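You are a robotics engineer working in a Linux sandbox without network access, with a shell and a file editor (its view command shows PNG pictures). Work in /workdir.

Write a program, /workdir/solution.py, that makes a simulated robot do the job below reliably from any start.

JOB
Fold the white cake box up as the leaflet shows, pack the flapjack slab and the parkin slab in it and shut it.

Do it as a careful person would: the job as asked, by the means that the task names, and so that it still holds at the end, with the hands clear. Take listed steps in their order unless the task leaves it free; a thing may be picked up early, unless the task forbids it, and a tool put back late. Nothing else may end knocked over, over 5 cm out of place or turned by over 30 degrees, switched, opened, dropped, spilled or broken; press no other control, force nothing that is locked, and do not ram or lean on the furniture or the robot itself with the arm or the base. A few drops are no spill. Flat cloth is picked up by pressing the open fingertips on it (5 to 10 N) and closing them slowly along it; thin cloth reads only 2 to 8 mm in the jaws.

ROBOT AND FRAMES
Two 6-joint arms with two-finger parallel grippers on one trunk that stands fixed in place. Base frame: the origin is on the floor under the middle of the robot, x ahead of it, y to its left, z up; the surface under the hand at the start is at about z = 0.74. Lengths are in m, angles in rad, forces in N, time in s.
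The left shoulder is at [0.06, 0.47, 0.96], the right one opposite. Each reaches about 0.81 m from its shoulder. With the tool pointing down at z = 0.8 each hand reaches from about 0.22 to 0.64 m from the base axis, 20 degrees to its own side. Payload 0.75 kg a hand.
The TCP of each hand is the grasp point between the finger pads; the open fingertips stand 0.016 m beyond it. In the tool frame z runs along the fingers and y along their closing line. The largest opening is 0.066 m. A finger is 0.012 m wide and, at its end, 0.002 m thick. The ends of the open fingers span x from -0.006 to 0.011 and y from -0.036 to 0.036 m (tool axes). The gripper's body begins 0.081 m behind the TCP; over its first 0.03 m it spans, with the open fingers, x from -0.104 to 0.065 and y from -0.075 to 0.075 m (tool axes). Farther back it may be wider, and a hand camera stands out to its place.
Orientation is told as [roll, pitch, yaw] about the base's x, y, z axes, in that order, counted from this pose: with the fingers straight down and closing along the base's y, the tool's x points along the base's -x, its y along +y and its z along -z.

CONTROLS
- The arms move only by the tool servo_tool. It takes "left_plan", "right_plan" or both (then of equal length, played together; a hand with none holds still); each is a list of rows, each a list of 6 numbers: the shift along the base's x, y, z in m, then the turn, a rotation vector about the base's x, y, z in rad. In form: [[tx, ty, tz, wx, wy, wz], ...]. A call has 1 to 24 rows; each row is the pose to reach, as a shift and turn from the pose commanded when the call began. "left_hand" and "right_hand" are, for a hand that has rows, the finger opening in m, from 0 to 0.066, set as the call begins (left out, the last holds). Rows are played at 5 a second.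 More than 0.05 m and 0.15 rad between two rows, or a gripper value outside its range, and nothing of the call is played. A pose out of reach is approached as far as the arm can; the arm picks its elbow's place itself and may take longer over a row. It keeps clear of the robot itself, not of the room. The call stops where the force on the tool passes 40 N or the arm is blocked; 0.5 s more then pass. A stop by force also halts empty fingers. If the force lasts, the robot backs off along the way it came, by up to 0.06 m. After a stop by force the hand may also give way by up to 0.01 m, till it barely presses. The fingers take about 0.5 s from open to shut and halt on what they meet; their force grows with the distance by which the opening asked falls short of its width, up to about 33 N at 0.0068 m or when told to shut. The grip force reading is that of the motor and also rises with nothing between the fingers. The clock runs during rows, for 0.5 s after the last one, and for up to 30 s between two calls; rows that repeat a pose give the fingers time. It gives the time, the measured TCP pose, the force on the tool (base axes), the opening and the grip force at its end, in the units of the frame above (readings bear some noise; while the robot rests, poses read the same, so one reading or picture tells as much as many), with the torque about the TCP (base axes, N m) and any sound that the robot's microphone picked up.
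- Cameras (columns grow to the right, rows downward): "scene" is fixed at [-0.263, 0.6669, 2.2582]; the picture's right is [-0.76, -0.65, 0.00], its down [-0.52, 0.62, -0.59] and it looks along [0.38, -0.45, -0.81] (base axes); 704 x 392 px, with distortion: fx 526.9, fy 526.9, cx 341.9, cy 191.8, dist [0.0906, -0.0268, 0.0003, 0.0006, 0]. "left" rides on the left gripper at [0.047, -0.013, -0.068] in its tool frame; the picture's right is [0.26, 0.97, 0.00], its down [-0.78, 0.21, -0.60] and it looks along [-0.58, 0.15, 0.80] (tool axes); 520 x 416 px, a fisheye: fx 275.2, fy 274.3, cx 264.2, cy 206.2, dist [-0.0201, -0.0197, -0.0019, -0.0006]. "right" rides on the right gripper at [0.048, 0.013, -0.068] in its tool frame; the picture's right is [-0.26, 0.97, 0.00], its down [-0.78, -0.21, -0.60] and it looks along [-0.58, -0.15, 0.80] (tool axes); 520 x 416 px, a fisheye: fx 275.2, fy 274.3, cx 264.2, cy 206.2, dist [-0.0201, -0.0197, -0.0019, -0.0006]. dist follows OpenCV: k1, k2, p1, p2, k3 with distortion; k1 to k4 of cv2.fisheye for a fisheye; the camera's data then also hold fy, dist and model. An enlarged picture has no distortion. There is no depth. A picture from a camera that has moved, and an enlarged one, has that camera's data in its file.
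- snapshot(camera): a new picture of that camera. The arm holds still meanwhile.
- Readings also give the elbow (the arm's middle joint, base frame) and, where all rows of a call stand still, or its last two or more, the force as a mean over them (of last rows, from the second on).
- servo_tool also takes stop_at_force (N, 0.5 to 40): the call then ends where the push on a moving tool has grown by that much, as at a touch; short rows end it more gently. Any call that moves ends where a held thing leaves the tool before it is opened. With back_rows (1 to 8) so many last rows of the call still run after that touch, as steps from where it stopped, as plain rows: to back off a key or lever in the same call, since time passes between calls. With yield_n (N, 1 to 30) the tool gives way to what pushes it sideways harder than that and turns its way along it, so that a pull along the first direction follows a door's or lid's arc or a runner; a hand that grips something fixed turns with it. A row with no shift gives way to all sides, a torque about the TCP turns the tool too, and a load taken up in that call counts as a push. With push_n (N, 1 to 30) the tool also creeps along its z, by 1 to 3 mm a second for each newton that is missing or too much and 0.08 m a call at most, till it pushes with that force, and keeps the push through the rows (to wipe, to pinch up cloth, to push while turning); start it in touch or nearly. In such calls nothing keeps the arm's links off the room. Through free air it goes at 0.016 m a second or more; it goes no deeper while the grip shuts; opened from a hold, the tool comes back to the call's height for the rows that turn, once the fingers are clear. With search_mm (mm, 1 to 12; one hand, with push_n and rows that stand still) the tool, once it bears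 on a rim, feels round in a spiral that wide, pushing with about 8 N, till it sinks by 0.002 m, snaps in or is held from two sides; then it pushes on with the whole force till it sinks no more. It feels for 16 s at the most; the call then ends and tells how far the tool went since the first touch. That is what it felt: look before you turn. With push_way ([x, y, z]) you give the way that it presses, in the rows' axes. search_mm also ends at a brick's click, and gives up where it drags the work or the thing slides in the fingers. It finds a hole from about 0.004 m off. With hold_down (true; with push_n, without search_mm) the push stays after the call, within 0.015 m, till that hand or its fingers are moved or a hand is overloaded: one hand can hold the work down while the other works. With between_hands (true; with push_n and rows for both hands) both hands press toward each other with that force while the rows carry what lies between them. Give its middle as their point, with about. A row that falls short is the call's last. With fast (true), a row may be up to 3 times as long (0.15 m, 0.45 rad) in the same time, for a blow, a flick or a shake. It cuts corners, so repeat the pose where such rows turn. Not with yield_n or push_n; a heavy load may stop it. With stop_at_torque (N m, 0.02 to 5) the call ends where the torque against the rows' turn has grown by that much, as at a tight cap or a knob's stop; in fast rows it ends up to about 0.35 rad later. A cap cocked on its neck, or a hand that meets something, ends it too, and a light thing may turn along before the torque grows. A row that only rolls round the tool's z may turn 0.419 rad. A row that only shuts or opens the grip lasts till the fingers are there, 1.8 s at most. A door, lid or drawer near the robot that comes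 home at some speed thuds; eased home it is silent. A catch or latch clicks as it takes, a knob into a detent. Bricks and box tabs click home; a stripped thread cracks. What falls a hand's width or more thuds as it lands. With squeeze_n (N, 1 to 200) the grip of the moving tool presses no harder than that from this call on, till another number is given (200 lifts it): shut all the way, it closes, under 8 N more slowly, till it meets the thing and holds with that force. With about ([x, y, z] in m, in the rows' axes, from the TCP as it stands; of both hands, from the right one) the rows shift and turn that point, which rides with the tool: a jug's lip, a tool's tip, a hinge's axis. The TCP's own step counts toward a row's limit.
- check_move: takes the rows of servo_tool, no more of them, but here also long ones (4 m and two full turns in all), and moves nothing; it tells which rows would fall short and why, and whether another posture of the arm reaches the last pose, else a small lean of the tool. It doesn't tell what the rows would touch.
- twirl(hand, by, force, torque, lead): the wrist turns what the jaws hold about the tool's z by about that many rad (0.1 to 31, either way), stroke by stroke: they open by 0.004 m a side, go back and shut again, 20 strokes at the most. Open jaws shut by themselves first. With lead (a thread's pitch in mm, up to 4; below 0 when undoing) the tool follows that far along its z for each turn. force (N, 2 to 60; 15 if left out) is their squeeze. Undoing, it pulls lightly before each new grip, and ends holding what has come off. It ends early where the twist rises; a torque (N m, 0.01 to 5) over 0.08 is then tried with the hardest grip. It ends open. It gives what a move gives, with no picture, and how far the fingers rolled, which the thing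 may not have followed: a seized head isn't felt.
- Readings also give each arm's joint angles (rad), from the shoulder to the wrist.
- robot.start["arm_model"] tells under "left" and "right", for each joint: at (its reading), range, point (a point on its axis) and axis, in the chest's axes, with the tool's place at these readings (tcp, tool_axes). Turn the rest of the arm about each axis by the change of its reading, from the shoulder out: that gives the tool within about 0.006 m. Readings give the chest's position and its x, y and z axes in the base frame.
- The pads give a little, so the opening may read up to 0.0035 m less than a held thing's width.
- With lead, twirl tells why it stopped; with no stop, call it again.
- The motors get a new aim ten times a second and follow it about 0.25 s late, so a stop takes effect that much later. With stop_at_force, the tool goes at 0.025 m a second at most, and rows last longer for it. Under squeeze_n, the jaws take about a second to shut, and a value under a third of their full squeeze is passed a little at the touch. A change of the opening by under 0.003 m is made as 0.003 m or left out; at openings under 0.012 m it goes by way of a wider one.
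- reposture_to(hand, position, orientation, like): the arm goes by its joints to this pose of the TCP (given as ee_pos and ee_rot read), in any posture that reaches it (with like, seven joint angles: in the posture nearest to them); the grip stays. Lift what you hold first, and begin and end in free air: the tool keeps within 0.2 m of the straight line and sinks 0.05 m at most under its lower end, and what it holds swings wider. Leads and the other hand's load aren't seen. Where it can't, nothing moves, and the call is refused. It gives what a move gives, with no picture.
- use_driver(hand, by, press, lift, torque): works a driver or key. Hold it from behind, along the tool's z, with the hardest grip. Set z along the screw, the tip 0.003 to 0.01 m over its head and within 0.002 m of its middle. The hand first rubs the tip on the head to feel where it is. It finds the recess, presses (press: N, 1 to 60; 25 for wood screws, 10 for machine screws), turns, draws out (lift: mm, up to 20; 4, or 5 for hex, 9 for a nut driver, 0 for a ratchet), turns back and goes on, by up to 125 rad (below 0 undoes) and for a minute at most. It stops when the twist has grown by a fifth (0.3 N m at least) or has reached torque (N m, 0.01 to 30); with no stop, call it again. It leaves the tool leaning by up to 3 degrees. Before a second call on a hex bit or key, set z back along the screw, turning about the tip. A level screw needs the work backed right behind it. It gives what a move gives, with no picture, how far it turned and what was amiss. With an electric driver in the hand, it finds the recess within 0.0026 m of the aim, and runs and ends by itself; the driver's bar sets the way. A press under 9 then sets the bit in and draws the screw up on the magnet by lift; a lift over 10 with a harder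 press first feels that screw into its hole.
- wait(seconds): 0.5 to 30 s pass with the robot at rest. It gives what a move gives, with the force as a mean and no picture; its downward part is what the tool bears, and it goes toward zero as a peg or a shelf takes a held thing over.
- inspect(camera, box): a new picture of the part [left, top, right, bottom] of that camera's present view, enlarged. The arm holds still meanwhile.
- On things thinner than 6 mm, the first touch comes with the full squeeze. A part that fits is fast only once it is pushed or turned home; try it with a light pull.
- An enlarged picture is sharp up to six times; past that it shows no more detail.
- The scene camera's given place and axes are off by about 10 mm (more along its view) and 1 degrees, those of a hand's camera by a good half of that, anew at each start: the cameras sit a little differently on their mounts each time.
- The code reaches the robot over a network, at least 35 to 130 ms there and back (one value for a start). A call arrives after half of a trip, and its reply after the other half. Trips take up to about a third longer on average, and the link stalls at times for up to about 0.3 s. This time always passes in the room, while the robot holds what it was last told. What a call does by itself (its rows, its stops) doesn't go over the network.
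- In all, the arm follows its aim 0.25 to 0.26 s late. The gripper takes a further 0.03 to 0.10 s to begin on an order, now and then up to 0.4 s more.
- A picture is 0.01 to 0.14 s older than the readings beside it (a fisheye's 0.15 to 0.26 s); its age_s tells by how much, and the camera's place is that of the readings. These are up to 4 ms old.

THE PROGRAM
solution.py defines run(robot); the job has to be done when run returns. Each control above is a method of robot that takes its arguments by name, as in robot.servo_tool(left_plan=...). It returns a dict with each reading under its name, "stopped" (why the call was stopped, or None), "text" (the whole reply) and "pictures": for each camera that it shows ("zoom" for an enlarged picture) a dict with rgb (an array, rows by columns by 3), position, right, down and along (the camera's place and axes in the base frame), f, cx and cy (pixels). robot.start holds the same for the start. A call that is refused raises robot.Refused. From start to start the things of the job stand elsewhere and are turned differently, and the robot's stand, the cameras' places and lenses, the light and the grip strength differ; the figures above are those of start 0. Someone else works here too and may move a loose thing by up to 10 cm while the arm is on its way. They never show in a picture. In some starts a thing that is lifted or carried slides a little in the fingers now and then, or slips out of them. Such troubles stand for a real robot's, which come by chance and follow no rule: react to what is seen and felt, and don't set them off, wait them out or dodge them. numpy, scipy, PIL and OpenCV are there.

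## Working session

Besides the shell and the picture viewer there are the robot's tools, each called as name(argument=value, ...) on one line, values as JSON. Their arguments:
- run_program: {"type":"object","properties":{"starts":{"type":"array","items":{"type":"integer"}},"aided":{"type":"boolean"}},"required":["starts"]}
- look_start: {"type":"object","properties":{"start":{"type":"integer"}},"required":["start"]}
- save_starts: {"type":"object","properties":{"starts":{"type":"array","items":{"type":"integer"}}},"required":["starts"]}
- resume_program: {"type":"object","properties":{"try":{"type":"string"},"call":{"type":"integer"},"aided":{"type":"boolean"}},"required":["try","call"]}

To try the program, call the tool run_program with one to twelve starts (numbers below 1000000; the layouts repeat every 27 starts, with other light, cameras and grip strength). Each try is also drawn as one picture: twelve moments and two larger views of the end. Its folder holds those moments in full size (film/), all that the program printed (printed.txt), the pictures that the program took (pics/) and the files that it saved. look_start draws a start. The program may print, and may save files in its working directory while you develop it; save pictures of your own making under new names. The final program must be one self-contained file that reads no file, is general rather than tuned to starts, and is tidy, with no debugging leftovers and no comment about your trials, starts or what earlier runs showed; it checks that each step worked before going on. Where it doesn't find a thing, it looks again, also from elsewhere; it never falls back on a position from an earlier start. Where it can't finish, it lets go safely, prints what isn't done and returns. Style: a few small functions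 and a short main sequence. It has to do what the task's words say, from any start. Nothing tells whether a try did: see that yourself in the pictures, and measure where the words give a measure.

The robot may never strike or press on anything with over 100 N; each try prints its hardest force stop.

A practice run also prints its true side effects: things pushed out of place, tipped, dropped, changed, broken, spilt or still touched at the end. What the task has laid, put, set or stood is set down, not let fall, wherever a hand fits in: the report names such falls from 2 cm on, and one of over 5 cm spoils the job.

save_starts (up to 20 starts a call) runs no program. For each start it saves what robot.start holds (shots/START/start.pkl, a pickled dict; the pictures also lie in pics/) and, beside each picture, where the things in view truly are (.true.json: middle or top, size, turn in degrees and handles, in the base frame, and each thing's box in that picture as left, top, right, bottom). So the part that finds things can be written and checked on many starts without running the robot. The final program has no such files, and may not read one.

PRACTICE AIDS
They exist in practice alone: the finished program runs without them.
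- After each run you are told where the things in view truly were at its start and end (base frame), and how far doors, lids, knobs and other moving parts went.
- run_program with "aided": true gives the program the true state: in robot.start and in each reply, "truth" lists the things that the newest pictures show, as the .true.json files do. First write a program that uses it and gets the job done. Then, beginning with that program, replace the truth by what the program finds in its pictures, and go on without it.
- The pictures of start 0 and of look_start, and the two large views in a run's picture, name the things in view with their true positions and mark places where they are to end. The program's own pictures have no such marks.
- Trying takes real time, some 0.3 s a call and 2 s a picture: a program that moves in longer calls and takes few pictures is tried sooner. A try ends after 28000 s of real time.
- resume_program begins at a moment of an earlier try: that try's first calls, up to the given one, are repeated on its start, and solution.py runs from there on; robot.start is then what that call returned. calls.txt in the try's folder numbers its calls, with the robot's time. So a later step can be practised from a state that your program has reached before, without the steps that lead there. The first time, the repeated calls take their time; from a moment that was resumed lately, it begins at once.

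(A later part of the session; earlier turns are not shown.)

```bash
cd /workdir/dev; ls; cat core.py
```

```text
005_start12.pkl
005_start22.pkl
an1.py
an2.py
an3.py
an4.py
an5.py
base.py
box.py
c1.py
c2.py
cal11.py
chk.py
core.py
dbg.py
dev1.py
dev2.py
e1.py
e10.py
e11.py
e12.py
e13.py
e14.py
e15.py
e2.py
e3.py
e4.py
e5.py
e6.py
e7.py
e8.py
e9.py
fing.py
fit0.py
fit1.py
fit2.py
fit3.py
flat.py
fr.py
fr2.py
fr3.py
g1.py
last.sh
lg.py
lib.py
mk.py
mk.sh
mont.py
ortho.py
ov.py
plot.py
see.py
shape.py
steps.py
stiff.py
track.py
import cv2
import numpy as np
from scipy.ndimage import map_coordinates
from scipy.optimize import least_squares
from scipy.spatial.transform import Rotation

# Lengths are in mm throughout; they become metres only where the robot is called.
TABLE = 740.0
HANDS = ("left", "right")


class Failed(Exception):
    """A step could not be done."""


# ---------------------------------------------------------------- geometry

def vec(*a):
    return np.array(a, float)


def unit(v):
    return v / np.maximum(np.linalg.norm(v, axis=-1, keepdims=True), 1e-9)


def turn(w):
    """Rotation matrix of a rotation vector."""
    return cv2.Rodrigues(np.asarray(w, float))[0]


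def turn_of(R):
    return Rotation.from_matrix(R).as_rotvec()


def rx(a):
    return turn((a, 0, 0))


def ry(a):
    return turn((0, a, 0))


def rz(a):
    return turn((0, 0, a))


def pose(R=np.eye(3), p=(0, 0, 0)):
    T = np.eye(4)
    T[:3, :3], T[:3, 3] = R, p
    return T


def nudge(x):
    """Small pose from a shift and a rotation vector."""
    return pose(turn(x[3:6]), x[:3])


def inv(T):
    return pose(T[:3, :3].T, -T[:3, :3].T @ T[:3, 3])


def put(T, points):
    return np.asarray(points, float) @ T[:3, :3].T + T[:3, 3]


def blend(A, B, t):
    w = turn_of(B[:3, :3] @ A[:3, :3].T)
    return pose(turn(w * t) @ A[:3, :3], A[:3, 3] + (B[:3, 3] - A[:3, 3]) * t)


def gap(A, B):
    """Distance and angle between two poses."""
    return np.linalg.norm(A[:3, 3] - B[:3, 3]), np.linalg.norm(turn_of(A[:3, :3] @ B[:3, :3].T))


def on_table(x, y, yaw):
    return pose(rz(yaw), (x, y, TABLE))


# ---------------------------------------------------------------- the arms

SIGN = {"left": -1, "right": 1}
SHOULDER = {"left": vec(60, 470, 960), "right": vec(60, -470, 960)}
UPPER_ARM, FOREARM, HAND = vec(59.55, 0, 300), 300.0, 199.7
JOINT_RANGE = np.array([[-3.05, 3.05], [-1.81, 1.22], [0.3, 3.1], [-3.05, 3.05], [-1.83, 2.19], [-3.05, 3.05]])
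FLANGE = np.array([[0, 0, 1.0], [0, 1, 0], [-1, 0, 0]])
DOWN = np.diag([-1.0, 1, -1])
FRICTION = vec(0.003, 0.001, 0.001, 0.0025, 0.002, 0.004)  # how far an unloaded joint trails its aim, rad
LOAD_FRICTION = vec(0, 0.0014, 0.0019, 0, 0, 0)  # how much further for each N m that it bears
LOAD_SAG = vec(0, 0.0026, 0.0027, 0, 0, 0)  # how far it sags for each N m
STIFFNESS = vec(160, 265, 280, 40, 85, 20) * 1000  # N mm per rad
MOUNT = {"left": pose(turn((-0.5436, -0.4185, 1.264)), (47.5, -12.6, -67.6)),
         "right": pose(turn((-0.4483, -0.5823, 1.759)), (47.6, 12.7, -68.6))}
OPEN = 66.0
FREE = (0, 0, 0)
REST = vec(0.9, 0.5, 1.2, 0, 0.6, 0)
TIP = vec(3.4, 0, 15)  # middle of the ends of the shut fingers, in the tool frame


def forward(hand, q):
    s = SIGN[hand]
    upper = rz(s * q[0]) @ ry(q[1])
    fore = upper @ ry(q[2] - np.pi / 2)
    R = fore @ rx(s * q[3]) @ ry(q[4]) @ rx(s * q[5])
    return pose(R @ FLANGE, SHOULDER[hand] + upper @ UPPER_ARM + FOREARM * fore[:, 0] + HAND * R[:, 0])


def inverse(hand, T, near=None):
    """Joint angles for a tool pose, with the wrist posture nearest to near; None if it is too far away."""
    s, length = SIGN[hand], np.linalg.norm(UPPER_ARM)
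    w = T[:3, 3] - HAND * T[:3, 2] - SHOULDER[hand]
    heading, r, d = np.arctan2(w[1], w[0]), np.hypot(w[0], w[1]), np.linalg.norm(w)
    c = (length ** 2 + d * d - FOREARM ** 2) / (2 * length * d)
    if c >= 1:
        return None
    rise = np.arctan2(w[2], r) + np.arccos(c)
    shoulder = np.arctan2(UPPER_ARM[2], UPPER_ARM[0]) - rise
    pitch = -np.arctan2(w[2] - length * np.sin(rise), r - length * np.cos(rise))
    M = (rz(heading) @ ry(pitch)).T @ T[:3, :3] @ FLANGE.T
    q = vec(s * heading, shoulder, pitch - shoulder + np.pi / 2, s * np.arctan2(M[1, 0], -M[2, 0]),
            np.arccos(np.clip(M[0, 0], -1, 1)), s * np.arctan2(M[0, 1], M[0, 2]))
    if near is None:
        return q
    options = [q, q * (1, 1, 1, 1, -1, 1) + (0, 0, 0, np.pi, 0, np.pi)]
    options = [near + (o - near + np.pi) % (2 * np.pi) - np.pi for o in options]
    return min(options, key=lambda o: np.abs(o - near).sum())


def weight_load(q):
    """Moments of the arm's own weight about its joints, N m."""
    pitch = q[1] + q[2] - np.pi / 2
    hand = np.cos(pitch) * np.cos(q[4]) - np.sin(pitch) * np.sin(q[4]) * np.cos(q[3])
    elbow = 3.7 * np.cos(pitch) + 0.62 * hand
    return vec(0, elbow + 0.0212 * (ry(q[1]) @ UPPER_ARM)[0], elbow, 0, 0, 0)


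def joint_room(q):
    return -1 if q is None else min((q - JOINT_RANGE[:, 0]).min(), (JOINT_RANGE[:, 1] - q).min())


def lean(heading, tilt, roll=0):
    """Tool axes: fingers tilted from straight down toward a heading, then rolled (degrees)."""
    return rz(np.radians(heading)) @ ry(-np.radians(tilt)) @ DOWN @ rz(np.radians(roll))


def spin(T, point, axis, degrees):
    """The pose T turned about an axis through point."""
    return pose(p=point) @ pose(turn(unit(vec(*axis)) * np.radians(degrees))) @ pose(p=-vec(*point)) @ T


def raised(T, height):
    return pose(p=(0, 0, height)) @ T


def backed(T, distance):
    """The tool pose drawn back along its fingers."""
    return T @ pose(p=(0, 0, -distance))


def tool_at(point, R, part=TIP):
    """Tool pose that has the given part of the tool at point."""
    return pose(R, np.asarray(point, float) - R @ part)


class Arm:
    """One arm: its calibration, its last command and the state of its joints' friction."""

    def __init__(self, hand, reading):
        self.hand = hand
        self.error = np.zeros(12)  # shift and turn of the shoulder, then the joints' offsets
        self.mount = MOUNT[hand]
        self.q = np.delete(reading[hand + "_joint angles"], 2)
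        self.read(reading)
        self.restart()

    def read(self, reading):
        R = Rotation.from_euler("xyz", reading[self.hand + "_ee_rot"]).as_matrix() @ DOWN
        self.reading = pose(R, np.array(reading[self.hand + "_ee_pos"]) * 1000)
        joints = np.delete(reading[self.hand + "_joint angles"], 2)
        q = inverse(self.hand, self.reading, joints)
        self.q = joints if q is None else q
        self.force = np.array(reading[self.hand + "_ft_force"])
        self.opening = reading[self.hand + "_opening"] * 1000

    def restart(self):
        self.command, self.aim = self.reading, self.q
        self.slack, self.sag, self.push = np.zeros(6), np.zeros(6), np.zeros(3)

    def footing(self, error):
        S = pose(p=SHOULDER[self.hand])
        return S @ nudge(error[:6]) @ inv(S)

    def tool(self, q=None, error=None):
        """True tool pose at these joint readings."""
        error = self.error if error is None else error
        return self.footing(error) @ forward(self.hand, (self.q if q is None else q) + error[6:])

    def joints(self, T, near=None):
        """Joint readings at which the tool is truly at T."""
        q = inverse(self.hand, inv(self.footing(self.error)) @ T, None if near is None else near + self.error[6:])
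        return None if q is None else q - self.error[6:]

    def row(self, state, origin):
        """The servo row for a state (joint angles, push), leading the joints by their friction."""
        q, self.push = state[:6], state[6:]
        self.slack = np.clip(self.slack + (q - self.aim) / 0.002, -1, 1)
        return self.rest_row(q, origin)

    def rest_row(self, q, origin):
        self.aim = q
        load = weight_load(q)
        lead = (FRICTION + LOAD_FRICTION * np.abs(load)) * self.slack - LOAD_SAG * load - self.sag
        self.command = forward(self.hand, q + lead + self.strain(q))
        return [*((self.command[:3, 3] - origin[:3, 3]) / 1000), *turn_of(self.command[:3, :3] @ origin[:3, :3].T)]

    def strain(self, q):
        """How far the joints must be led for the fingertips to press with the force self.push."""
        if not self.push.any():
            return 0
        tip = put(forward(self.hand, q), TIP)
        return vec(*[(put(forward(self.hand, q + d), TIP) - tip) @ self.push for d in np.eye(6) * 1e-4]) * 1e4 / STIFFNESS

    def learn_sag(self):
        """In free air: take what the joints fell short by as their sag."""
        self.sag = self.sag + self.q - self.aim
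        self.aim = self.q


class Rig:
    """The robot, moved in true (calibrated) poses."""

    def __init__(self, robot):
        self.robot = robot
        self.arms = {h: Arm(h, robot.start) for h in HANDS}
        self.scene_error = np.eye(4)
        self.heard = ""

    def call(self, control, **arguments):
        reply = getattr(self.robot, control)(**arguments)
        if "left_ee_pos" in reply:
            for arm in self.arms.values():
                arm.read(reply)
            self.heard += reply["text"]
        return reply

    def play(self, tracks, grips=None, rest=False, **options):
        """Run joint tracks (hand: list of joint angles) together; rest takes the lead off at the end."""
        count = max(map(len, tracks.values()))
        steps = list(range(count)) + [None] * rest
        for first in range(0, len(steps), 24):
            arguments = dict(options)
            for hand, track in tracks.items():
                arm, rows = self.arms[hand], []
                origin = arm.command
                for k in steps[first:first + 24]:
                    if k is None:
                        arm.slack = np.zeros(6)
                        rows.append(arm.rest_row(arm.aim, origin))
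                    else:
                        rows.append(arm.row(track[min(k, len(track) - 1)], origin))
                arguments[hand + "_plan"] = rows
                if grips and hand in grips:
                    arguments[hand + "_hand"] = grips[hand] / 1000
            reply = self.call("servo_tool", **arguments)
            if reply["stopped"] or "out of reach" in reply["text"]:
                for hand in tracks:
                    self.arms[hand].restart()
                return False
        return True

    def line(self, hand, stops, step):
        """Track along which the fingertips go straight from stop to stop; a stop is a pose or (pose, push)."""
        arm, P = self.arms[hand], pose(p=TIP)
        q, force, track = arm.aim, arm.push, []
        A = arm.tool(q) @ P
        for stop in stops:
            T, push = stop if isinstance(stop, tuple) else (stop, force)
            B, change = T @ P, vec(*push) - force
            distance, angle = gap(A, B)
            count = int(np.ceil(max(distance / step, angle / min(0.1, step / 60), np.linalg.norm(change) / 7, 0.5)))
            for t in (np.arange(count) + 1) / count:
                q = arm.joints(blend(A, B, t) @ inv(P), q)
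                if joint_room(q) < 0:
                    raise Failed(f"the {hand} arm cannot reach its work")
                track.append(np.r_[q, force + change * t])
            A, force = B, force + change
        return track

    def swing(self, hand, T):
        """Track that goes straight in the joints' angles."""
        arm = self.arms[hand]
        q = arm.joints(T)
        if joint_room(q) < 0:
            raise Failed(f"the {hand} arm cannot reach its work")
        path = [arm.tool(arm.aim + (q - arm.aim) * t) for t in np.linspace(0, 1, 13)]
        need = max(max(d / 33, a / 0.11) for d, a in map(gap, path, path[1:]))
        count = int(np.ceil(max(12 * need, np.abs(q - arm.aim).max() / 0.2, 1)))
        return [np.r_[arm.aim + (q - arm.aim) * (k + 1) / count, 0, 0, 0] for k in range(count)]

    def posture(self, hand, T, near=REST):
        """Go by the joints, through free air, to the posture for T that is nearest to near."""
        arm = self.arms[hand]
        q = arm.joints(T, near)
        if joint_room(q) < 0:
            raise Failed(f"the {hand} arm cannot reach its work")
        goal = forward(hand, q - LOAD_SAG * weight_load(q))
        self.call("reposture_to", hand=hand, position=list(goal[:3, 3] / 1000), like=list(np.insert(q, 2, 0)),
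                  orientation=list(Rotation.from_matrix(goal[:3, :3] @ DOWN).as_euler("xyz")))
        arm.restart()
        arm.command, arm.aim = goal, q

    def move(self, hand, *stops, step=6.0, grip=None, hold=0, **options):
        track = self.line(hand, stops, step)
        return self.play({hand: track + track[-1:] * hold}, None if grip is None else {hand: grip}, **options)

    def settle(self, hand, T, within=1.0):
        """In free air: correct until the fingertips are at their goal."""
        arm = self.arms[hand]
        for _ in range(4):
            off = np.linalg.norm(put(arm.tool(), TIP) - put(T, TIP))
            arm.learn_sag()
            if off < within:
                return
            self.move(hand, T, step=10, hold=2, rest=True)

    def reach(self, hand, *poses, step=25.0, grip=None, within=1.2):
        """Go through free air and end exactly at the last pose."""
        self.move(hand, *[(T, FREE) for T in poses], step=step, grip=grip, hold=2, rest=True)
        self.settle(hand, poses[-1], within)

    def picture(self, camera, box=None):
        reply = self.call("snapshot", camera=camera) if box is None else self.call("inspect", camera=camera, box=box)
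        view = View(reply["pictures"][camera if box is None else "zoom"])
        if camera == "scene":
            view.pose = view.given @ self.scene_error
        else:
            arm = self.arms[camera]
            view.q = inverse(camera, view.given @ inv(MOUNT[camera]), arm.q)
            view.pose = arm.tool(view.q) @ arm.mount
        return view


# ---------------------------------------------------------------- cameras

class View:
    """A picture with its camera's lens and pose."""

    def __init__(self, data):
        self.rgb = np.asarray(data["rgb"])
        self.given = pose(np.array([data["right"], data["down"], data["along"]]).T, np.array(data["position"]) * 1000)
        self.pose = self.given
        self.focal, self.centre = vec(data["f"], data.get("fy", data["f"])), vec(data["cx"], data["cy"])
        self.model, self.dist = data.get("model"), data.get("dist")
        self.smooth = cv2.GaussianBlur(self.rgb.astype(np.float32), (0, 0), 0.7)

    def project(self, points, camera=None):
        Q = put(inv(self.pose if camera is None else camera), points)
        if self.model == "fisheye":
            r = np.hypot(Q[..., 0], Q[..., 1])
            a = np.minimum(np.arctan2(r, Q[..., 2]), 1.35)
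            bent = a * np.polyval([*self.dist[::-1], 1], a * a)
            xy = Q[..., :2] * (bent / np.maximum(r, 1e-9))[..., None]
        else:
            xy = Q[..., :2] / np.maximum(Q[..., 2:], 1)
            if self.model == "radial":
                k1, k2, p1, p2, k3 = self.dist
                x, y = np.clip(xy[..., 0], -1.4, 1.4), np.clip(xy[..., 1], -1.0, 1.0)
                r2 = x * x + y * y
                s = 1 + r2 * (k1 + r2 * (k2 + r2 * k3))
                xy = np.stack([x * s + 2 * p1 * x * y + p2 * (r2 + 2 * x * x), y * s + p1 * (r2 + 2 * y * y) + 2 * p2 * x * y], -1)
        return xy * self.focal + self.centre

    def colours(self, pixels):
        """Colours at these pixels; NaN outside the picture."""
        at = [pixels[..., 1], pixels[..., 0]]
        return np.stack([map_coordinates(self.smooth[..., k], at, order=1, cval=np.nan) for k in range(3)], -1)

    def across(self, points, tangents, camera=None):
        """Pixels of points on edges, and the edges' normals in the picture."""
        u = self.project(points, camera)
        t = unit(self.project(points + tangents, camera) - u)
        return u, np.c_[-t[:, 1], t[:, 0]]
```

```bash
cd /workdir/dev; for f in box.py see.py track.py steps.py dbg.py cal11.py e15.py mk.py; do echo "#### $f"; cat $f; done
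```

```text
#### box.py


# ---------------------------------------------------------------- the box

CARD = 3.0
# Panels of the blank: parent, the way outward from the crease, the crease's place along that way, outline.
# The blank's x runs toward its far side and its y toward the lid; the near panels mirror the far ones.
PANELS = {
    "base": (None, (0, 0), 0, [(81.5, -76.5), (81.5, 76.5)]),
    "far side": ("base", (1, 0), 81.5, [(81.5, -73.3), (130, -73.3), (130, 73.3), (81.5, 73.3)]),
    "far front ear": ("far side", (0, -1), 73.3, [(84.7, -73.3), (84.7, -131.7), (118, -131.7), (128, -111.5), (128, -73.3)]),
    "far back ear": ("far side", (0, 1), 73.3, [(128, 73.3), (128, 108), (118, 127.3), (85, 127.3), (85, 73.3)]),
    "front wall": ("base", (0, -1), 76.5, [(83.3, -124.6), (83.3, -82), (82, -76.5)]),
    "wall top": ("front wall", (0, -1), 124.6, [(79, -131.3), (79, -124.6)]),
    "inner wall": ("wall top", (0, -1), 131.3, [(28.5, -176), (30.5, -179), (60.5, -179), (62.5, -176), (75.5, -176), (79, -131.3)]),
    "back wall": ("base", (0, 1), 76.5, [(82, 76.5), (82, 124.7)]),
    "lid": ("back wall", (0, 1), 124.7, [(78.3, 124.7), (78.3, 130), (77, 130), (77, 259.7), (78.3, 259.7), (78.3, 267.8)]),
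    "far wing": ("lid", (1, 0), 77, [(77, 130), (85.5, 131.3), (93.5, 136.5), (101.5, 145.5), (109.7, 158), (117.7, 173.7), (117.7, 244.5), (77, 260)]),
    "flap": ("lid", (0, 1), 267.8, [(72, 267.8), (61, 306.6)]),
}
for name, (parent, way, place, outline) in list(PANELS.items()):
    mirrored = np.array(outline)[::-1] * (-1, 1)
    if "far" in name:
        PANELS[name] = (parent, way, place, np.array(outline))
        PANELS[name.replace("far", "near")] = (parent.replace("far", "near"), (-way[0], way[1]), place, mirrored)
    else:
        PANELS[name] = (parent, way, place, np.r_[outline, mirrored])
CREASES = [name for name in PANELS if name != "base"]


class Box:
    """The blank's pose and how far each crease is folded (degrees)."""

    def __init__(self, T, angles=None):
        self.pose, self.angles = T, dict(angles or dict.fromkeys(CREASES, 0.0))

    def changed(self, T=None, angles=()):
        return Box(self.pose if T is None else T, {**self.angles, **dict(angles)})

    def place(self, name):
        """Takes a panel's points from the flat blank to where they are now."""
        parent, (x, y), place, _ = PANELS[name]
        if parent is None:
            return self.pose
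        return self.place(parent) @ spin(np.eye(4), (x * place, y * place, CARD / 2), (y, -x, 0), self.angles[name])


def hold(x, y, heading, roll=90):
    """Tool pose on the flat blank that holds the card by its faces, the fingertips at x, y."""
    return tool_at((x, y, CARD / 2), lean(heading, 90, roll))
#### see.py


# ---------------------------------------------------------------- edges

def peak(score, slope):
    """Index (with fraction) of the best score in each row."""
    k, i = np.clip(score.argmax(1), 1, score.shape[1] - 2), np.arange(len(score))
    a, b, c = slope[i, k - 1], slope[i, k], slope[i, k + 1]
    return k + np.clip(0.5 * (a - c) / np.minimum(a - 2 * b + c, -1e-3), -1, 1)


def fit(residuals, start, scale, soft):
    return least_squares(residuals, start, x_scale=scale, loss="cauchy", f_scale=soft, max_nfev=12).x


FINGER_EDGES = np.array([[18.27, 22.32, -33.87], [8.33, 1.77, 14.8], [8.33, 0, 14.8], [-1.53, -0.07, 14.8], [-24.26, 6.09, -49.71]])
MOUNT_SPREAD = vec(6, 6, 6, 0.007, 0.007, 0.007)


def find_mount(arm, views):
    """The hand camera's true place on the gripper, from the outline of the open fingers."""
    points, tangents = [], []
    for s in (-1, 1):
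        V = (FINGER_EDGES + (0, arm.opening / 2, 0)) * (1, s, 1)
        for a, ts in ((0, np.linspace(0.1, 0.95, 14)), (2, np.linspace(0.25, 0.75, 4)), (3, np.linspace(0.05, 0.85, 16))):
            points += [V[a] + (V[a + 1] - V[a]) * t for t in ts]
            tangents += [unit(V[a + 1] - V[a]) * s] * len(ts)
    points, tangents, x = np.array(points), np.array(tangents), np.zeros(6)

    def camera(x):
        return pose(turn(x[3:]) @ MOUNT[arm.hand][:3, :3], MOUNT[arm.hand][:3, 3] + x[:3])

    for span in (40, 30, 16, 8, 4, 3):
        u, n = views[0].across(points, tangents, camera(x))
        offsets = np.arange(-span - 1, span + 1.1, 0.5)
        light = np.max([np.nan_to_num(v.colours(u[:, None] + offsets[:, None] * n[:, None])).max(2) for v in views], 0)
        slope = light[:, 4:] - light[:, :-4]
        score = slope * (light[:, :-4] < 0.7 * light[:, 4:]) * (np.minimum.accumulate(light, 1)[:, :-4] < 70)
        found, good = u + (offsets[2] + peak(score, slope) / 2)[:, None] * n, score.max(1) > 20
        x = fit(lambda x: np.r_[((views[0].project(points, camera(x)) - found) * n).sum(1)[good], x / MOUNT_SPREAD * span / 8],
                x, MOUNT_SPREAD, span / 5)
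    miss = np.abs(((views[0].project(points, camera(x)) - found) * n).sum(1))
    return camera(x), np.mean(good & (miss < 0.7))
#### track.py


# ---------------------------------------------------------------- finding the box in pictures

SLOTS = [np.array([(26.5, -72), (26.5, -67.5), (63.5, -67.5), (63.5, -72)]) + (shift, 0) for shift in (0, -90)]


def along_outline(outline, spacing, inset):
    """Points along an anticlockwise outline, with their outward normals."""
    rows = []
    for a, b in zip(outline, np.roll(outline, -1, 0)):
        length = np.linalg.norm(b - a)
        for t in np.arange(inset, length - inset + 1e-6, spacing):
            rows.append([*(a + (b - a) * t / length), 0, (b[1] - a[1]) / length, (a[0] - b[0]) / length, 0])
    return np.array(rows).reshape(-1, 6)


RIMS = {name: along_outline(panel[3], 4, 3) for name, panel in PANELS.items()}
RIMS["base"] = np.concatenate([RIMS["base"]] + [along_outline(slot, 4, 2.2) for slot in SLOTS])
RIM = np.concatenate(list(RIMS.values()))
RIM_PANEL = np.concatenate([np.full(len(rim), k) for k, rim in enumerate(RIMS.values())])


def places(box):
    return np.array([box.place(name) for name in PANELS])


def carry(frames, points):
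    """Each point by its own frame."""
    return np.einsum("nij,nj->ni", frames[:, :3, :3], points) + frames[:, :3, 3]


def shadow(view, box, camera):
    """Which pixels the card covers."""
    def paint(name, outline, value):
        flat = along_outline(outline, 6, 0)[:, :3] + (0, 0, CARD / 2)
        cv2.fillPoly(mask, [np.int32(view.project(put(box.place(name), flat), camera) * 8)], value, shift=3)

    mask = np.zeros(view.rgb.shape[:2], np.uint8)
    paint("base", PANELS["base"][3], 1)
    for slot in SLOTS:
        paint("base", slot, 0)
    for name in CREASES:
        paint(name, PANELS[name][3], 1)
    return mask


def silhouette(view, box, camera):
    """The rim points that should stand against the background: index, flat point, pixel and outward normal."""
    frames = places(box)
    eye = np.array([put(inv(T), camera[:3, 3]) for T in frames])[RIM_PANEL]
    points = RIM[:, :3].copy()
    points[:, 2] = CARD * ((eye[:, 2] > CARD / 2) != (((eye - points) * RIM[:, 3:]).sum(1) > 0))
    frames = frames[RIM_PANEL]
    here = carry(frames, points)
    u, n = view.across(here, carry(frames, points + np.cross((0, 0, 1), RIM[:, 3:])) - here, camera)
    n *= np.sign(((view.project(carry(frames, points + RIM[:, 3:]), camera) - u) * n).sum(1))[:, None]
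    beyond = u[:, None] + vec(2, 4, 6)[:, None] * n[:, None]
    covered = map_coordinates(shadow(view, box, camera), [beyond[..., 1], beyond[..., 0]], order=0, cval=1).any(1)
    keep = np.flatnonzero(~covered & (unit(put(inv(camera), here))[:, 2] > 0.45))
    return keep, points[keep], u[keep], n[keep]


def card_edges(view, u, n, span):
    """Along each normal: offsets, and how much the picture there looks like a step from card to wood."""
    offsets = np.arange(-span - 2.5, span + 2.6, 0.5)
    colours = np.nan_to_num(view.colours(u[:, None] + offsets[:, None] * n[:, None]))
    red, blue = colours[..., 0], colours[..., 2]
    pale = blue / (red + 1)
    step = np.maximum(blue[:, 4:-6] - blue[:, 6:-4], 0) / (blue[:, :-10] + 1)
    likely = (pale[:, :-10] > 0.72) & (blue[:, :-10] > 70) & (pale[:, 10:] < 0.72) & (red[:, 10:] > 35) & (blue[:, 10:] < 0.75 * blue[:, :-10])
    return offsets[5:-5], (step * likely / 0.15) ** 2


def align(model, views, spread, blurs, x=None):
    """Fit model(x) -> (box, camera poses) to the card's edges in the views; spread is the prior's deviation.
    Returns x, its deviation, and for each view the rim points that were looked for and those that were found."""
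    x = np.zeros(len(spread)) if x is None else x
    for blur in blurs:
        box, cameras = model(x)
        trials = [(places(b), c) for b, c in (model(x + d) for d in np.diag(spread * 0.01))]
        lines = []
        for k, view in enumerate(views):
            index, points, u, n = silhouette(view, box, cameras[k])
            J = np.array([((view.project(carry(f[RIM_PANEL[index]], points), c[k]) - u) * n).sum(1) for f, c in trials]).T * 100
            offsets, likely = card_edges(view, u, n, np.ceil(3 * blur + 1))
            lines.append((index, J, likely))
        J, likely = np.concatenate([l[1] for l in lines]), np.concatenate([l[2] for l in lines])
        likely /= np.maximum(likely.sum(1, keepdims=True), 2)
        change = np.zeros(len(x))
        for _ in range(6):
            chance = likely * np.exp(-0.5 * ((offsets - (J @ change)[:, None]) / blur) ** 2)
            total = chance.sum(1)
            weight, target = total / (total + 0.05), chance @ offsets / (total + 1e-9)
            trust = J.T * weight / (1.5 * blur) ** 2
            information = trust @ J + np.eye(len(x))
            change = np.linalg.solve(information, trust @ target - x / spread)
        x = x + change * spread
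    found = np.split(weight > 0.5, np.cumsum([len(l[0]) for l in lines])[:-1])
    return x, np.sqrt(np.diag(np.linalg.inv(information))) * spread, [(l[0], l[0][f]) for l, f in zip(lines, found)]
#### steps.py


# ---------------------------------------------------------------- folding

FRONT, BACK = "right", "left"  # the hands at the box's front and at its lid
SHUT, HARD = 0.0, 200


def at(x, y, yaw, angles=None):
    return Box(on_table(x, y, np.radians(yaw)), angles)


def park(rig, hand):
    rig.posture(hand, pose(lean(0, 0), (330, -SIGN[hand] * 440, 1010)))


def come(rig, hand, T, opening, back=35, up=90):
    """Bring a free hand to T: by its joints to above it, then down, then along its fingers."""
    rig.posture(hand, raised(backed(T, back), up), rig.arms[hand].joints(T, REST))
    rig.reach(hand, backed(T, back), grip=opening, step=18, within=2.5)
    rig.reach(hand, T, step=8)


def shut(rig, hand, squeeze=HARD):
    """Close the fingers where the hand stands; the opening that is left."""
    arm = rig.arms[hand]
    rig.move(hand, arm.tool(arm.aim), grip=SHUT, hold=4, squeeze_n=squeeze)
    return arm.opening


def leave(rig, hand, opening=50, back=55, up=70):
    """Open the fingers and draw the hand back along them, then up."""
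    arm = rig.arms[hand]
    T = arm.tool(arm.aim)
    rig.move(hand, (T, FREE), grip=opening, hold=3)
    rig.move(hand, backed(T, back), raised(backed(T, back), up), step=15)


def follow(rig, hand, name, grip, stages, step=8):
    """Move a hand that holds a panel along with that panel through (box, push) stages."""
    stops = []
    for (a, push_a), (b, push_b) in zip(stages, stages[1:]):
        for t in np.arange(1, 5) / 4:
            box = Box(blend(a.pose, b.pose, t), {k: a.angles[k] + (b.angles[k] - a.angles[k]) * t for k in CREASES})
            stops.append((box.place(name) @ grip, vec(*push_a) * (1 - t) + vec(*push_b) * t))
    return rig.move(hand, *stops, step=step)


def tipped(box, edge, degrees, angles=()):
    """The box tipped up about the line x = edge of its blank."""
    return box.changed(spin(box.pose, put(box.pose, (edge, 0, 0)), box.pose[:3, 1] * np.sign(edge), degrees), angles)


def pinch_ear(rig, box):
    """Raise the far front ear off the table: one fingertip presses it by its crease, the other lifts its end."""
    opening, inner = 58, vec(8.3, 29, 15)
    T = box.pose @ tool_at((106, -78.5, CARD - 0.3), rx(np.radians(1.9)) @ lean(0, 30), inner)
    rig.posture(FRONT, raised(T, 100), rig.arms[FRONT].joints(T, REST))
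    rig.reach(FRONT, raised(T, 25), grip=opening, step=18, within=4)
    rig.reach(FRONT, raised(T, 7), step=6)
    rig.move(FRONT, T, (T, (0, 0, -19)), step=4, hold=1);note(rig,FRONT,'pressed',inner)
    rig.move(FRONT, T, grip=42, squeeze_n=10, hold=5);note(rig,FRONT,'shut',inner)
    T = T @ pose(p=(0, (opening - rig.arms[FRONT].opening) / 2, 0))
    crease = put(box.pose, (0, -73.3, CARD / 2))
    rig.move(FRONT, *[(spin(T, crease, -box.pose[:3, 0], a), (0, 0, -p)) for a, p in ((15, 19), (30, 17), (42, 14), (54, 12))]);note(rig,FRONT,'rolled',inner,1)
    T = rig.arms[FRONT].tool(rig.arms[FRONT].aim)
    rig.move(FRONT, (T, (0, 0, -6)), grip=OPEN, hold=2)
    rig.move(FRONT, (raised(T, 8), FREE), raised(T, 100), step=15)


def fold_far_side(rig, box):
    """One hand tips the blank up by the raised ear; the other takes the far side and rolls it over."""
    ear, side = hold(107, -106, 90, 90), hold(97, 33, 180, -90)
    box = box.changed(angles={"far front ear": 38})
    come(rig, FRONT, box.place("far front ear") @ ear, 52);note(rig,FRONT,'at ear',TIP,1)
    shut(rig, FRONT);note(rig,FRONT,'shut',TIP,1)
    flat = at(345, 90, 0, box.angles)
    shown = tipped(flat, -130, 65)
    follow(rig, FRONT, "far front ear", ear, [(b, FREE) for b in (box, tipped(box, -130, 12), tipped(flat, -130, 40), shown)], step=14);note(rig,FRONT,'shown',TIP,1)
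    come(rig, BACK, shown.place("far side") @ side, 60, back=55, up=10);note(rig,BACK,'at side',TIP,1)
    shut(rig, BACK)
    leave(rig, FRONT, OPEN, back=60, up=10);note(rig,BACK,'held',TIP,1)
    park(rig, FRONT)
    stages = [(tipped(flat, -130, tip, {"far side": fold}), (0, 0, -push))
              for tip, fold, push in ((65, 0, 0), (55, 30, 3), (30, 60, 3), (0, 90, 6), (0, 126, 8), (0, 95, 3))]
    follow(rig, BACK, "far side", side, stages[:4]);note(rig,BACK,'90',TIP,1)
    follow(rig, BACK, "far side", side, stages[3:5]);note(rig,BACK,'126',TIP,1)
    follow(rig, BACK, "far side", side, stages[4:])
    leave(rig, BACK)
#### dbg.py


import pickle,base64,traceback
np.set_printoptions(precision=1,suppress=True,linewidth=220)
LOC={'':(0,0),'left lid wing':(-95.3,199.4),'right lid wing':(95.3,199.4),'lid':(0,196.3),'left back ear':(-105.4,100.3),'right back ear':(105.4,100.3),'back wall':(0,100.8),'lid flap':(0,287.2),'right front ear':(105.5,-102.3),'left front ear':(-105.5,-102.3),'front wall':(0,-100.8),'left side':(-105.7,0),'right side':(105.7,0),'wall top':(0,-128.1),'inner wall':(0,-155.1)}
SHORT={'left lid wing':'Lw','right lid wing':'Rw','lid':'lid','left back ear':'Lb','right back ear':'Rb','back wall':'back','lid flap':'flap','right front ear':'Rf','left front ear':'Lf','front wall':'front','left side':'L','right side':'R','wall top':'top','inner wall':'inner'}
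def true_flat(T):
    D={t['name'][15:]:t['centre'][:2] for t in T if t['name'].startswith('white') and 'centre' in t}
    A=np.array([LOC[k] for k in D]);B=np.array(list(D.values()))*1000;a=A-A.mean(0);b=B-B.mean(0)
    th=np.arctan2((a[:,0]*b[:,1]-a[:,1]*b[:,0]).sum(),(a*b).sum())
    return on_table(*(B.mean(0)-rz(th)[:2,:2]@A.mean(0)),th)
class Spy:
    def __init__(s,robot,n=0): s.robot=robot;s.start=robot.start;s.Refused=robot.Refused;s.n=n;s.log=[];s.last=robot.start
    def __getattr__(s,name):
        def f(**k):
            s.n+=1;r=getattr(s.robot,name)(**k);s.last=r
            s.log.append((s.n,name,k,{a:(v if a!='pictures' else {n:{a:b for a,b in p.items() if a!='rgb'} for n,p in v.items()}) for a,v in r.items()}))
            if name=='servo_tool':
                extra=[l for l in r['text'].split('\n') if not l.startswith(('time','left_','right_','chest','left joints','right joints'))]
                extra=[l[:150] for l in extra if not l.startswith('stops so far')]
                if extra: print('   NOTE',s.n,extra)
            return r
        return f
def checkpoint(rig,name):
    d={k:v for k,v in rig.__dict__.items() if k not in('robot','arms','scene0')};d['arms']={h:dict(a.__dict__) for h,a in rig.arms.items()}
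    pickle.dump((rig.robot.n,d),open(f'ck_{name}.pkl','wb'));print('CHECKPOINT',name,rig.robot.n)
def begin(robot):
    if 'RESUME' not in globals():
        rig=Rig(Spy(robot));rig.scene0=View(robot.start['pictures']['scene']);return rig
    n,d=pickle.loads(base64.b64decode(RESUME));d=dict(d);rig=Rig.__new__(Rig);rig.robot=Spy(robot,n);rig.arms={}
    for h,a in d.pop('arms').items(): rig.arms[h]=Arm.__new__(Arm);rig.arms[h].push=np.zeros(3);rig.arms[h].__dict__.update(a)
    rig.__dict__.update(d);rig.scene0=rig.picture('scene');return rig
def truth(rig,tag='',cams=('scene',),width=None):
    A={};b=None
    for c in cams:
        if c=='scene':
            u=rig.scene0.project(put(rig.box,(0,30,40)));w=width or rig.scene0.focal[0]*620/np.linalg.norm(rig.scene0.pose[:3,3]-rig.box[:3,3]);w=min(w,700);h=w*392/704
            u=np.clip(u,(w/2,h/2),(704-w/2,392-h/2));rig.picture('scene',[int(u[0]-w/2),int(u[1]-h/2),int(u[0]+w/2),int(u[1]+h/2)])
        else: rig.picture(c)
        for t in rig.robot.last.get('truth',[]):
            if 'now' in t and t['name'][15:] in SHORT: A[SHORT[t['name'][15:]]]=t['now']
            if t['name']=='white cake box': b=t;rig.true_box=on_table(t['centre'][0]*1000,t['centre'][1]*1000,np.radians(t['yaw']))
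    print(rig.robot.n,tag,'|',' '.join(f'{k}={A[k]:.1f}' for k in('L','R','Lf','Rf','front','top','inner','Lb','Rb','back','lid','Lw','Rw','flap') if k in A and abs(A[k])>0.6),'|',b and (b['centre'],b['yaw'],b['tilt']))
    return A,b
def show(rig,h,tag='',part=TIP):
    a=rig.arms[h];B=inv(rig.box)
    print(rig.robot.n,tag,h,'tip',put(B@a.tool(),part),'aim',put(B@a.tool(a.aim),part),'F',B[:3,:3]@a.force,'open %.1f'%a.opening)
def guarded(f):
    def run(robot):
        rig=begin(robot)
        try: f(rig)
        except Exception: traceback.print_exc(file=__import__('sys').stdout)
        pickle.dump(rig.robot.log,open('log.pkl','wb'))
    return run
NAMES={'far side':'right side','near side':'left side','far front ear':'right front ear','near front ear':'left front ear','far back ear':'right back ear','near back ear':'left back ear','far wing':'right lid wing','near wing':'left lid wing','flap':'lid flap','base':''}
def true_state(T,box):
    D={t['name'][15:]:t for t in T if t['name'].startswith('white')};key=lambda n:NAMES.get(n,n)
    box=box.changed(angles={n:D[key(n)]['now'] for n in CREASES if 'now' in D.get(key(n),{})})
    N=[n for n in PANELS if 'centre' in D.get(key(n),{})];b0=box.changed(np.eye(4))
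    A=np.array([put(b0.place(n),(*LOC[key(n)],1.5)) for n in N]);B=np.array([D[key(n)]['centre'] for n in N])*1000
    if len(N)<3: return box
    R=Rotation.align_vectors(B-B.mean(0),A-A.mean(0))[0].as_matrix();T=pose(R,B.mean(0)-R@A.mean(0))
    if R[2,2]>.9995 and abs(T[2,3]-740)<2: T=on_table(*T[:2,3],np.arctan2(R[1,0],R[0,0]))
    return box.changed(T)
def peek(rig,tag='',cams=('scene',)):
    T=[]
    for c in cams:
        if c=='scene':
            u=rig.scene0.project(put(rig.state.pose,(0,30,60)));w=min(rig.scene0.focal[0]*700/np.linalg.norm(rig.scene0.pose[:3,3]-rig.state.pose[:3,3]),700);h=w*392/704
            u=np.clip(u,(w/2,h/2),(704-w/2,392-h/2));rig.picture('scene',[int(u[0]-w/2),int(u[1]-h/2),int(u[0]+w/2),int(u[1]+h/2)])
        else: rig.picture(c)
        T+=rig.robot.last.get('truth',[])
    b=rig.state=true_state(T,rig.state);seen={t['name'][15:] for t in T if 'now' in t}
    print(rig.robot.n,tag,'|',' '.join(f"{SHORT[NAMES.get(k,k)]}={v:.0f}{'' if NAMES.get(k,k) in seen else '?'}" for k,v in b.angles.items() if abs(v)>1),'|',b.pose[:3,3]-(0,0,740),np.degrees(turn_of(b.pose[:3,:3])))
    return b
def note(rig,h,tag,part=TIP,cam=0):
    a=rig.arms[h];r=rig.robot.last;g,m=r.get(h+'_gripper_force'),r.get(h+'_moment')
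    if cam: peek(rig,tag,('scene',h))
    print('   ',rig.robot.n,tag,h[0],put(inv(rig.state.pose)@a.tool(),part),'off',put(a.tool(),part)-put(a.tool(a.aim),part),'F',a.force,'M',m,'w %.1f'%a.opening,g)
#### cal11.py

CAL={'left': ([-1.65986, -4.395465, 1.433824, 0.004979, 0.001974, -0.00259, 0.007686, -0.002628, 0.006618, -0.035728, -0.021215, 0.049674], [[0.2546788, -0.7725897, -0.5815874, 47.8061903], [0.9670197, 0.2013549, 0.1559777, -3.6283039], [-0.0034013, -0.6021307, 0.7983903, -67.0895397], [0.0, 0.0, 0.0, 1.0]]), 'right': ([-0.164242, -0.460759, -1.308608, 9.6e-05, 0.00332, 0.000826, 0.001778, 0.001805, -0.006441, -0.000209, -0.000289, 0.005243], [[-0.2616692, -0.7740816, -0.576478, 47.5316149], [0.9651486, -0.2072863, -0.1597513, 12.8041726], [0.0041645, -0.598189, 0.8013442, -70.2537358], [0.0, 0.0, 0.0, 1.0]])}
#### e15.py
@guarded
def run(rig):
    for h in HANDS: a=rig.arms[h];a.error,a.mount=map(np.array,CAL[h]);park(rig,h)
    b=rig.state=Box(rig.box)
    T=b.pose@tool_at((0,-30,3),lean(60,15));rig.posture(FRONT,raised(T,90));rig.reach(FRONT,raised(T,10),grip=0,step=15,within=3);note(rig,FRONT,'hover')
    T2=pose(p=(9,-68,0))@T;rig.move(FRONT,T,(T,(0,0,-9)),(T2,(0,-2,-9)),(T2,FREE),raised(T2,90),step=8)
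    b=peek(rig,'dragged',('scene','right'));checkpoint(rig,'flat')
    pinch_ear(rig,b);b=peek(rig,'pinched',('scene','right'));checkpoint(rig,'ear')
    if b.angles['far front ear']<12: return
    fold_far_side(rig,b);b=peek(rig,'far',('scene','left','right'));checkpoint(rig,'far')
#### mk.py
#!/usr/bin/env python3
import sys,glob,base64,pickle,os
os.chdir('/workdir/dev');src=''
for a in sys.argv[1:]:
    if a.startswith('@'):
        run,name=a[1:].split(':');f=glob.glob(f'/workdir/runs/{run}*/ck_{name}.pkl');assert len(f)==1,f
        raw=open(f[0],'rb').read();src+=f'\nRESUME={base64.b64encode(raw)!r}\n'
        import pickletools
        n=[arg for op,arg,_ in pickletools.genops(raw) if op.name.startswith('BININT')][0]
        print('resume',f[0].split('/')[3],n)
    else: src+=open(a+'.py').read()
open('../solution.py','w').write(src);compile(src,'s','exec')
```

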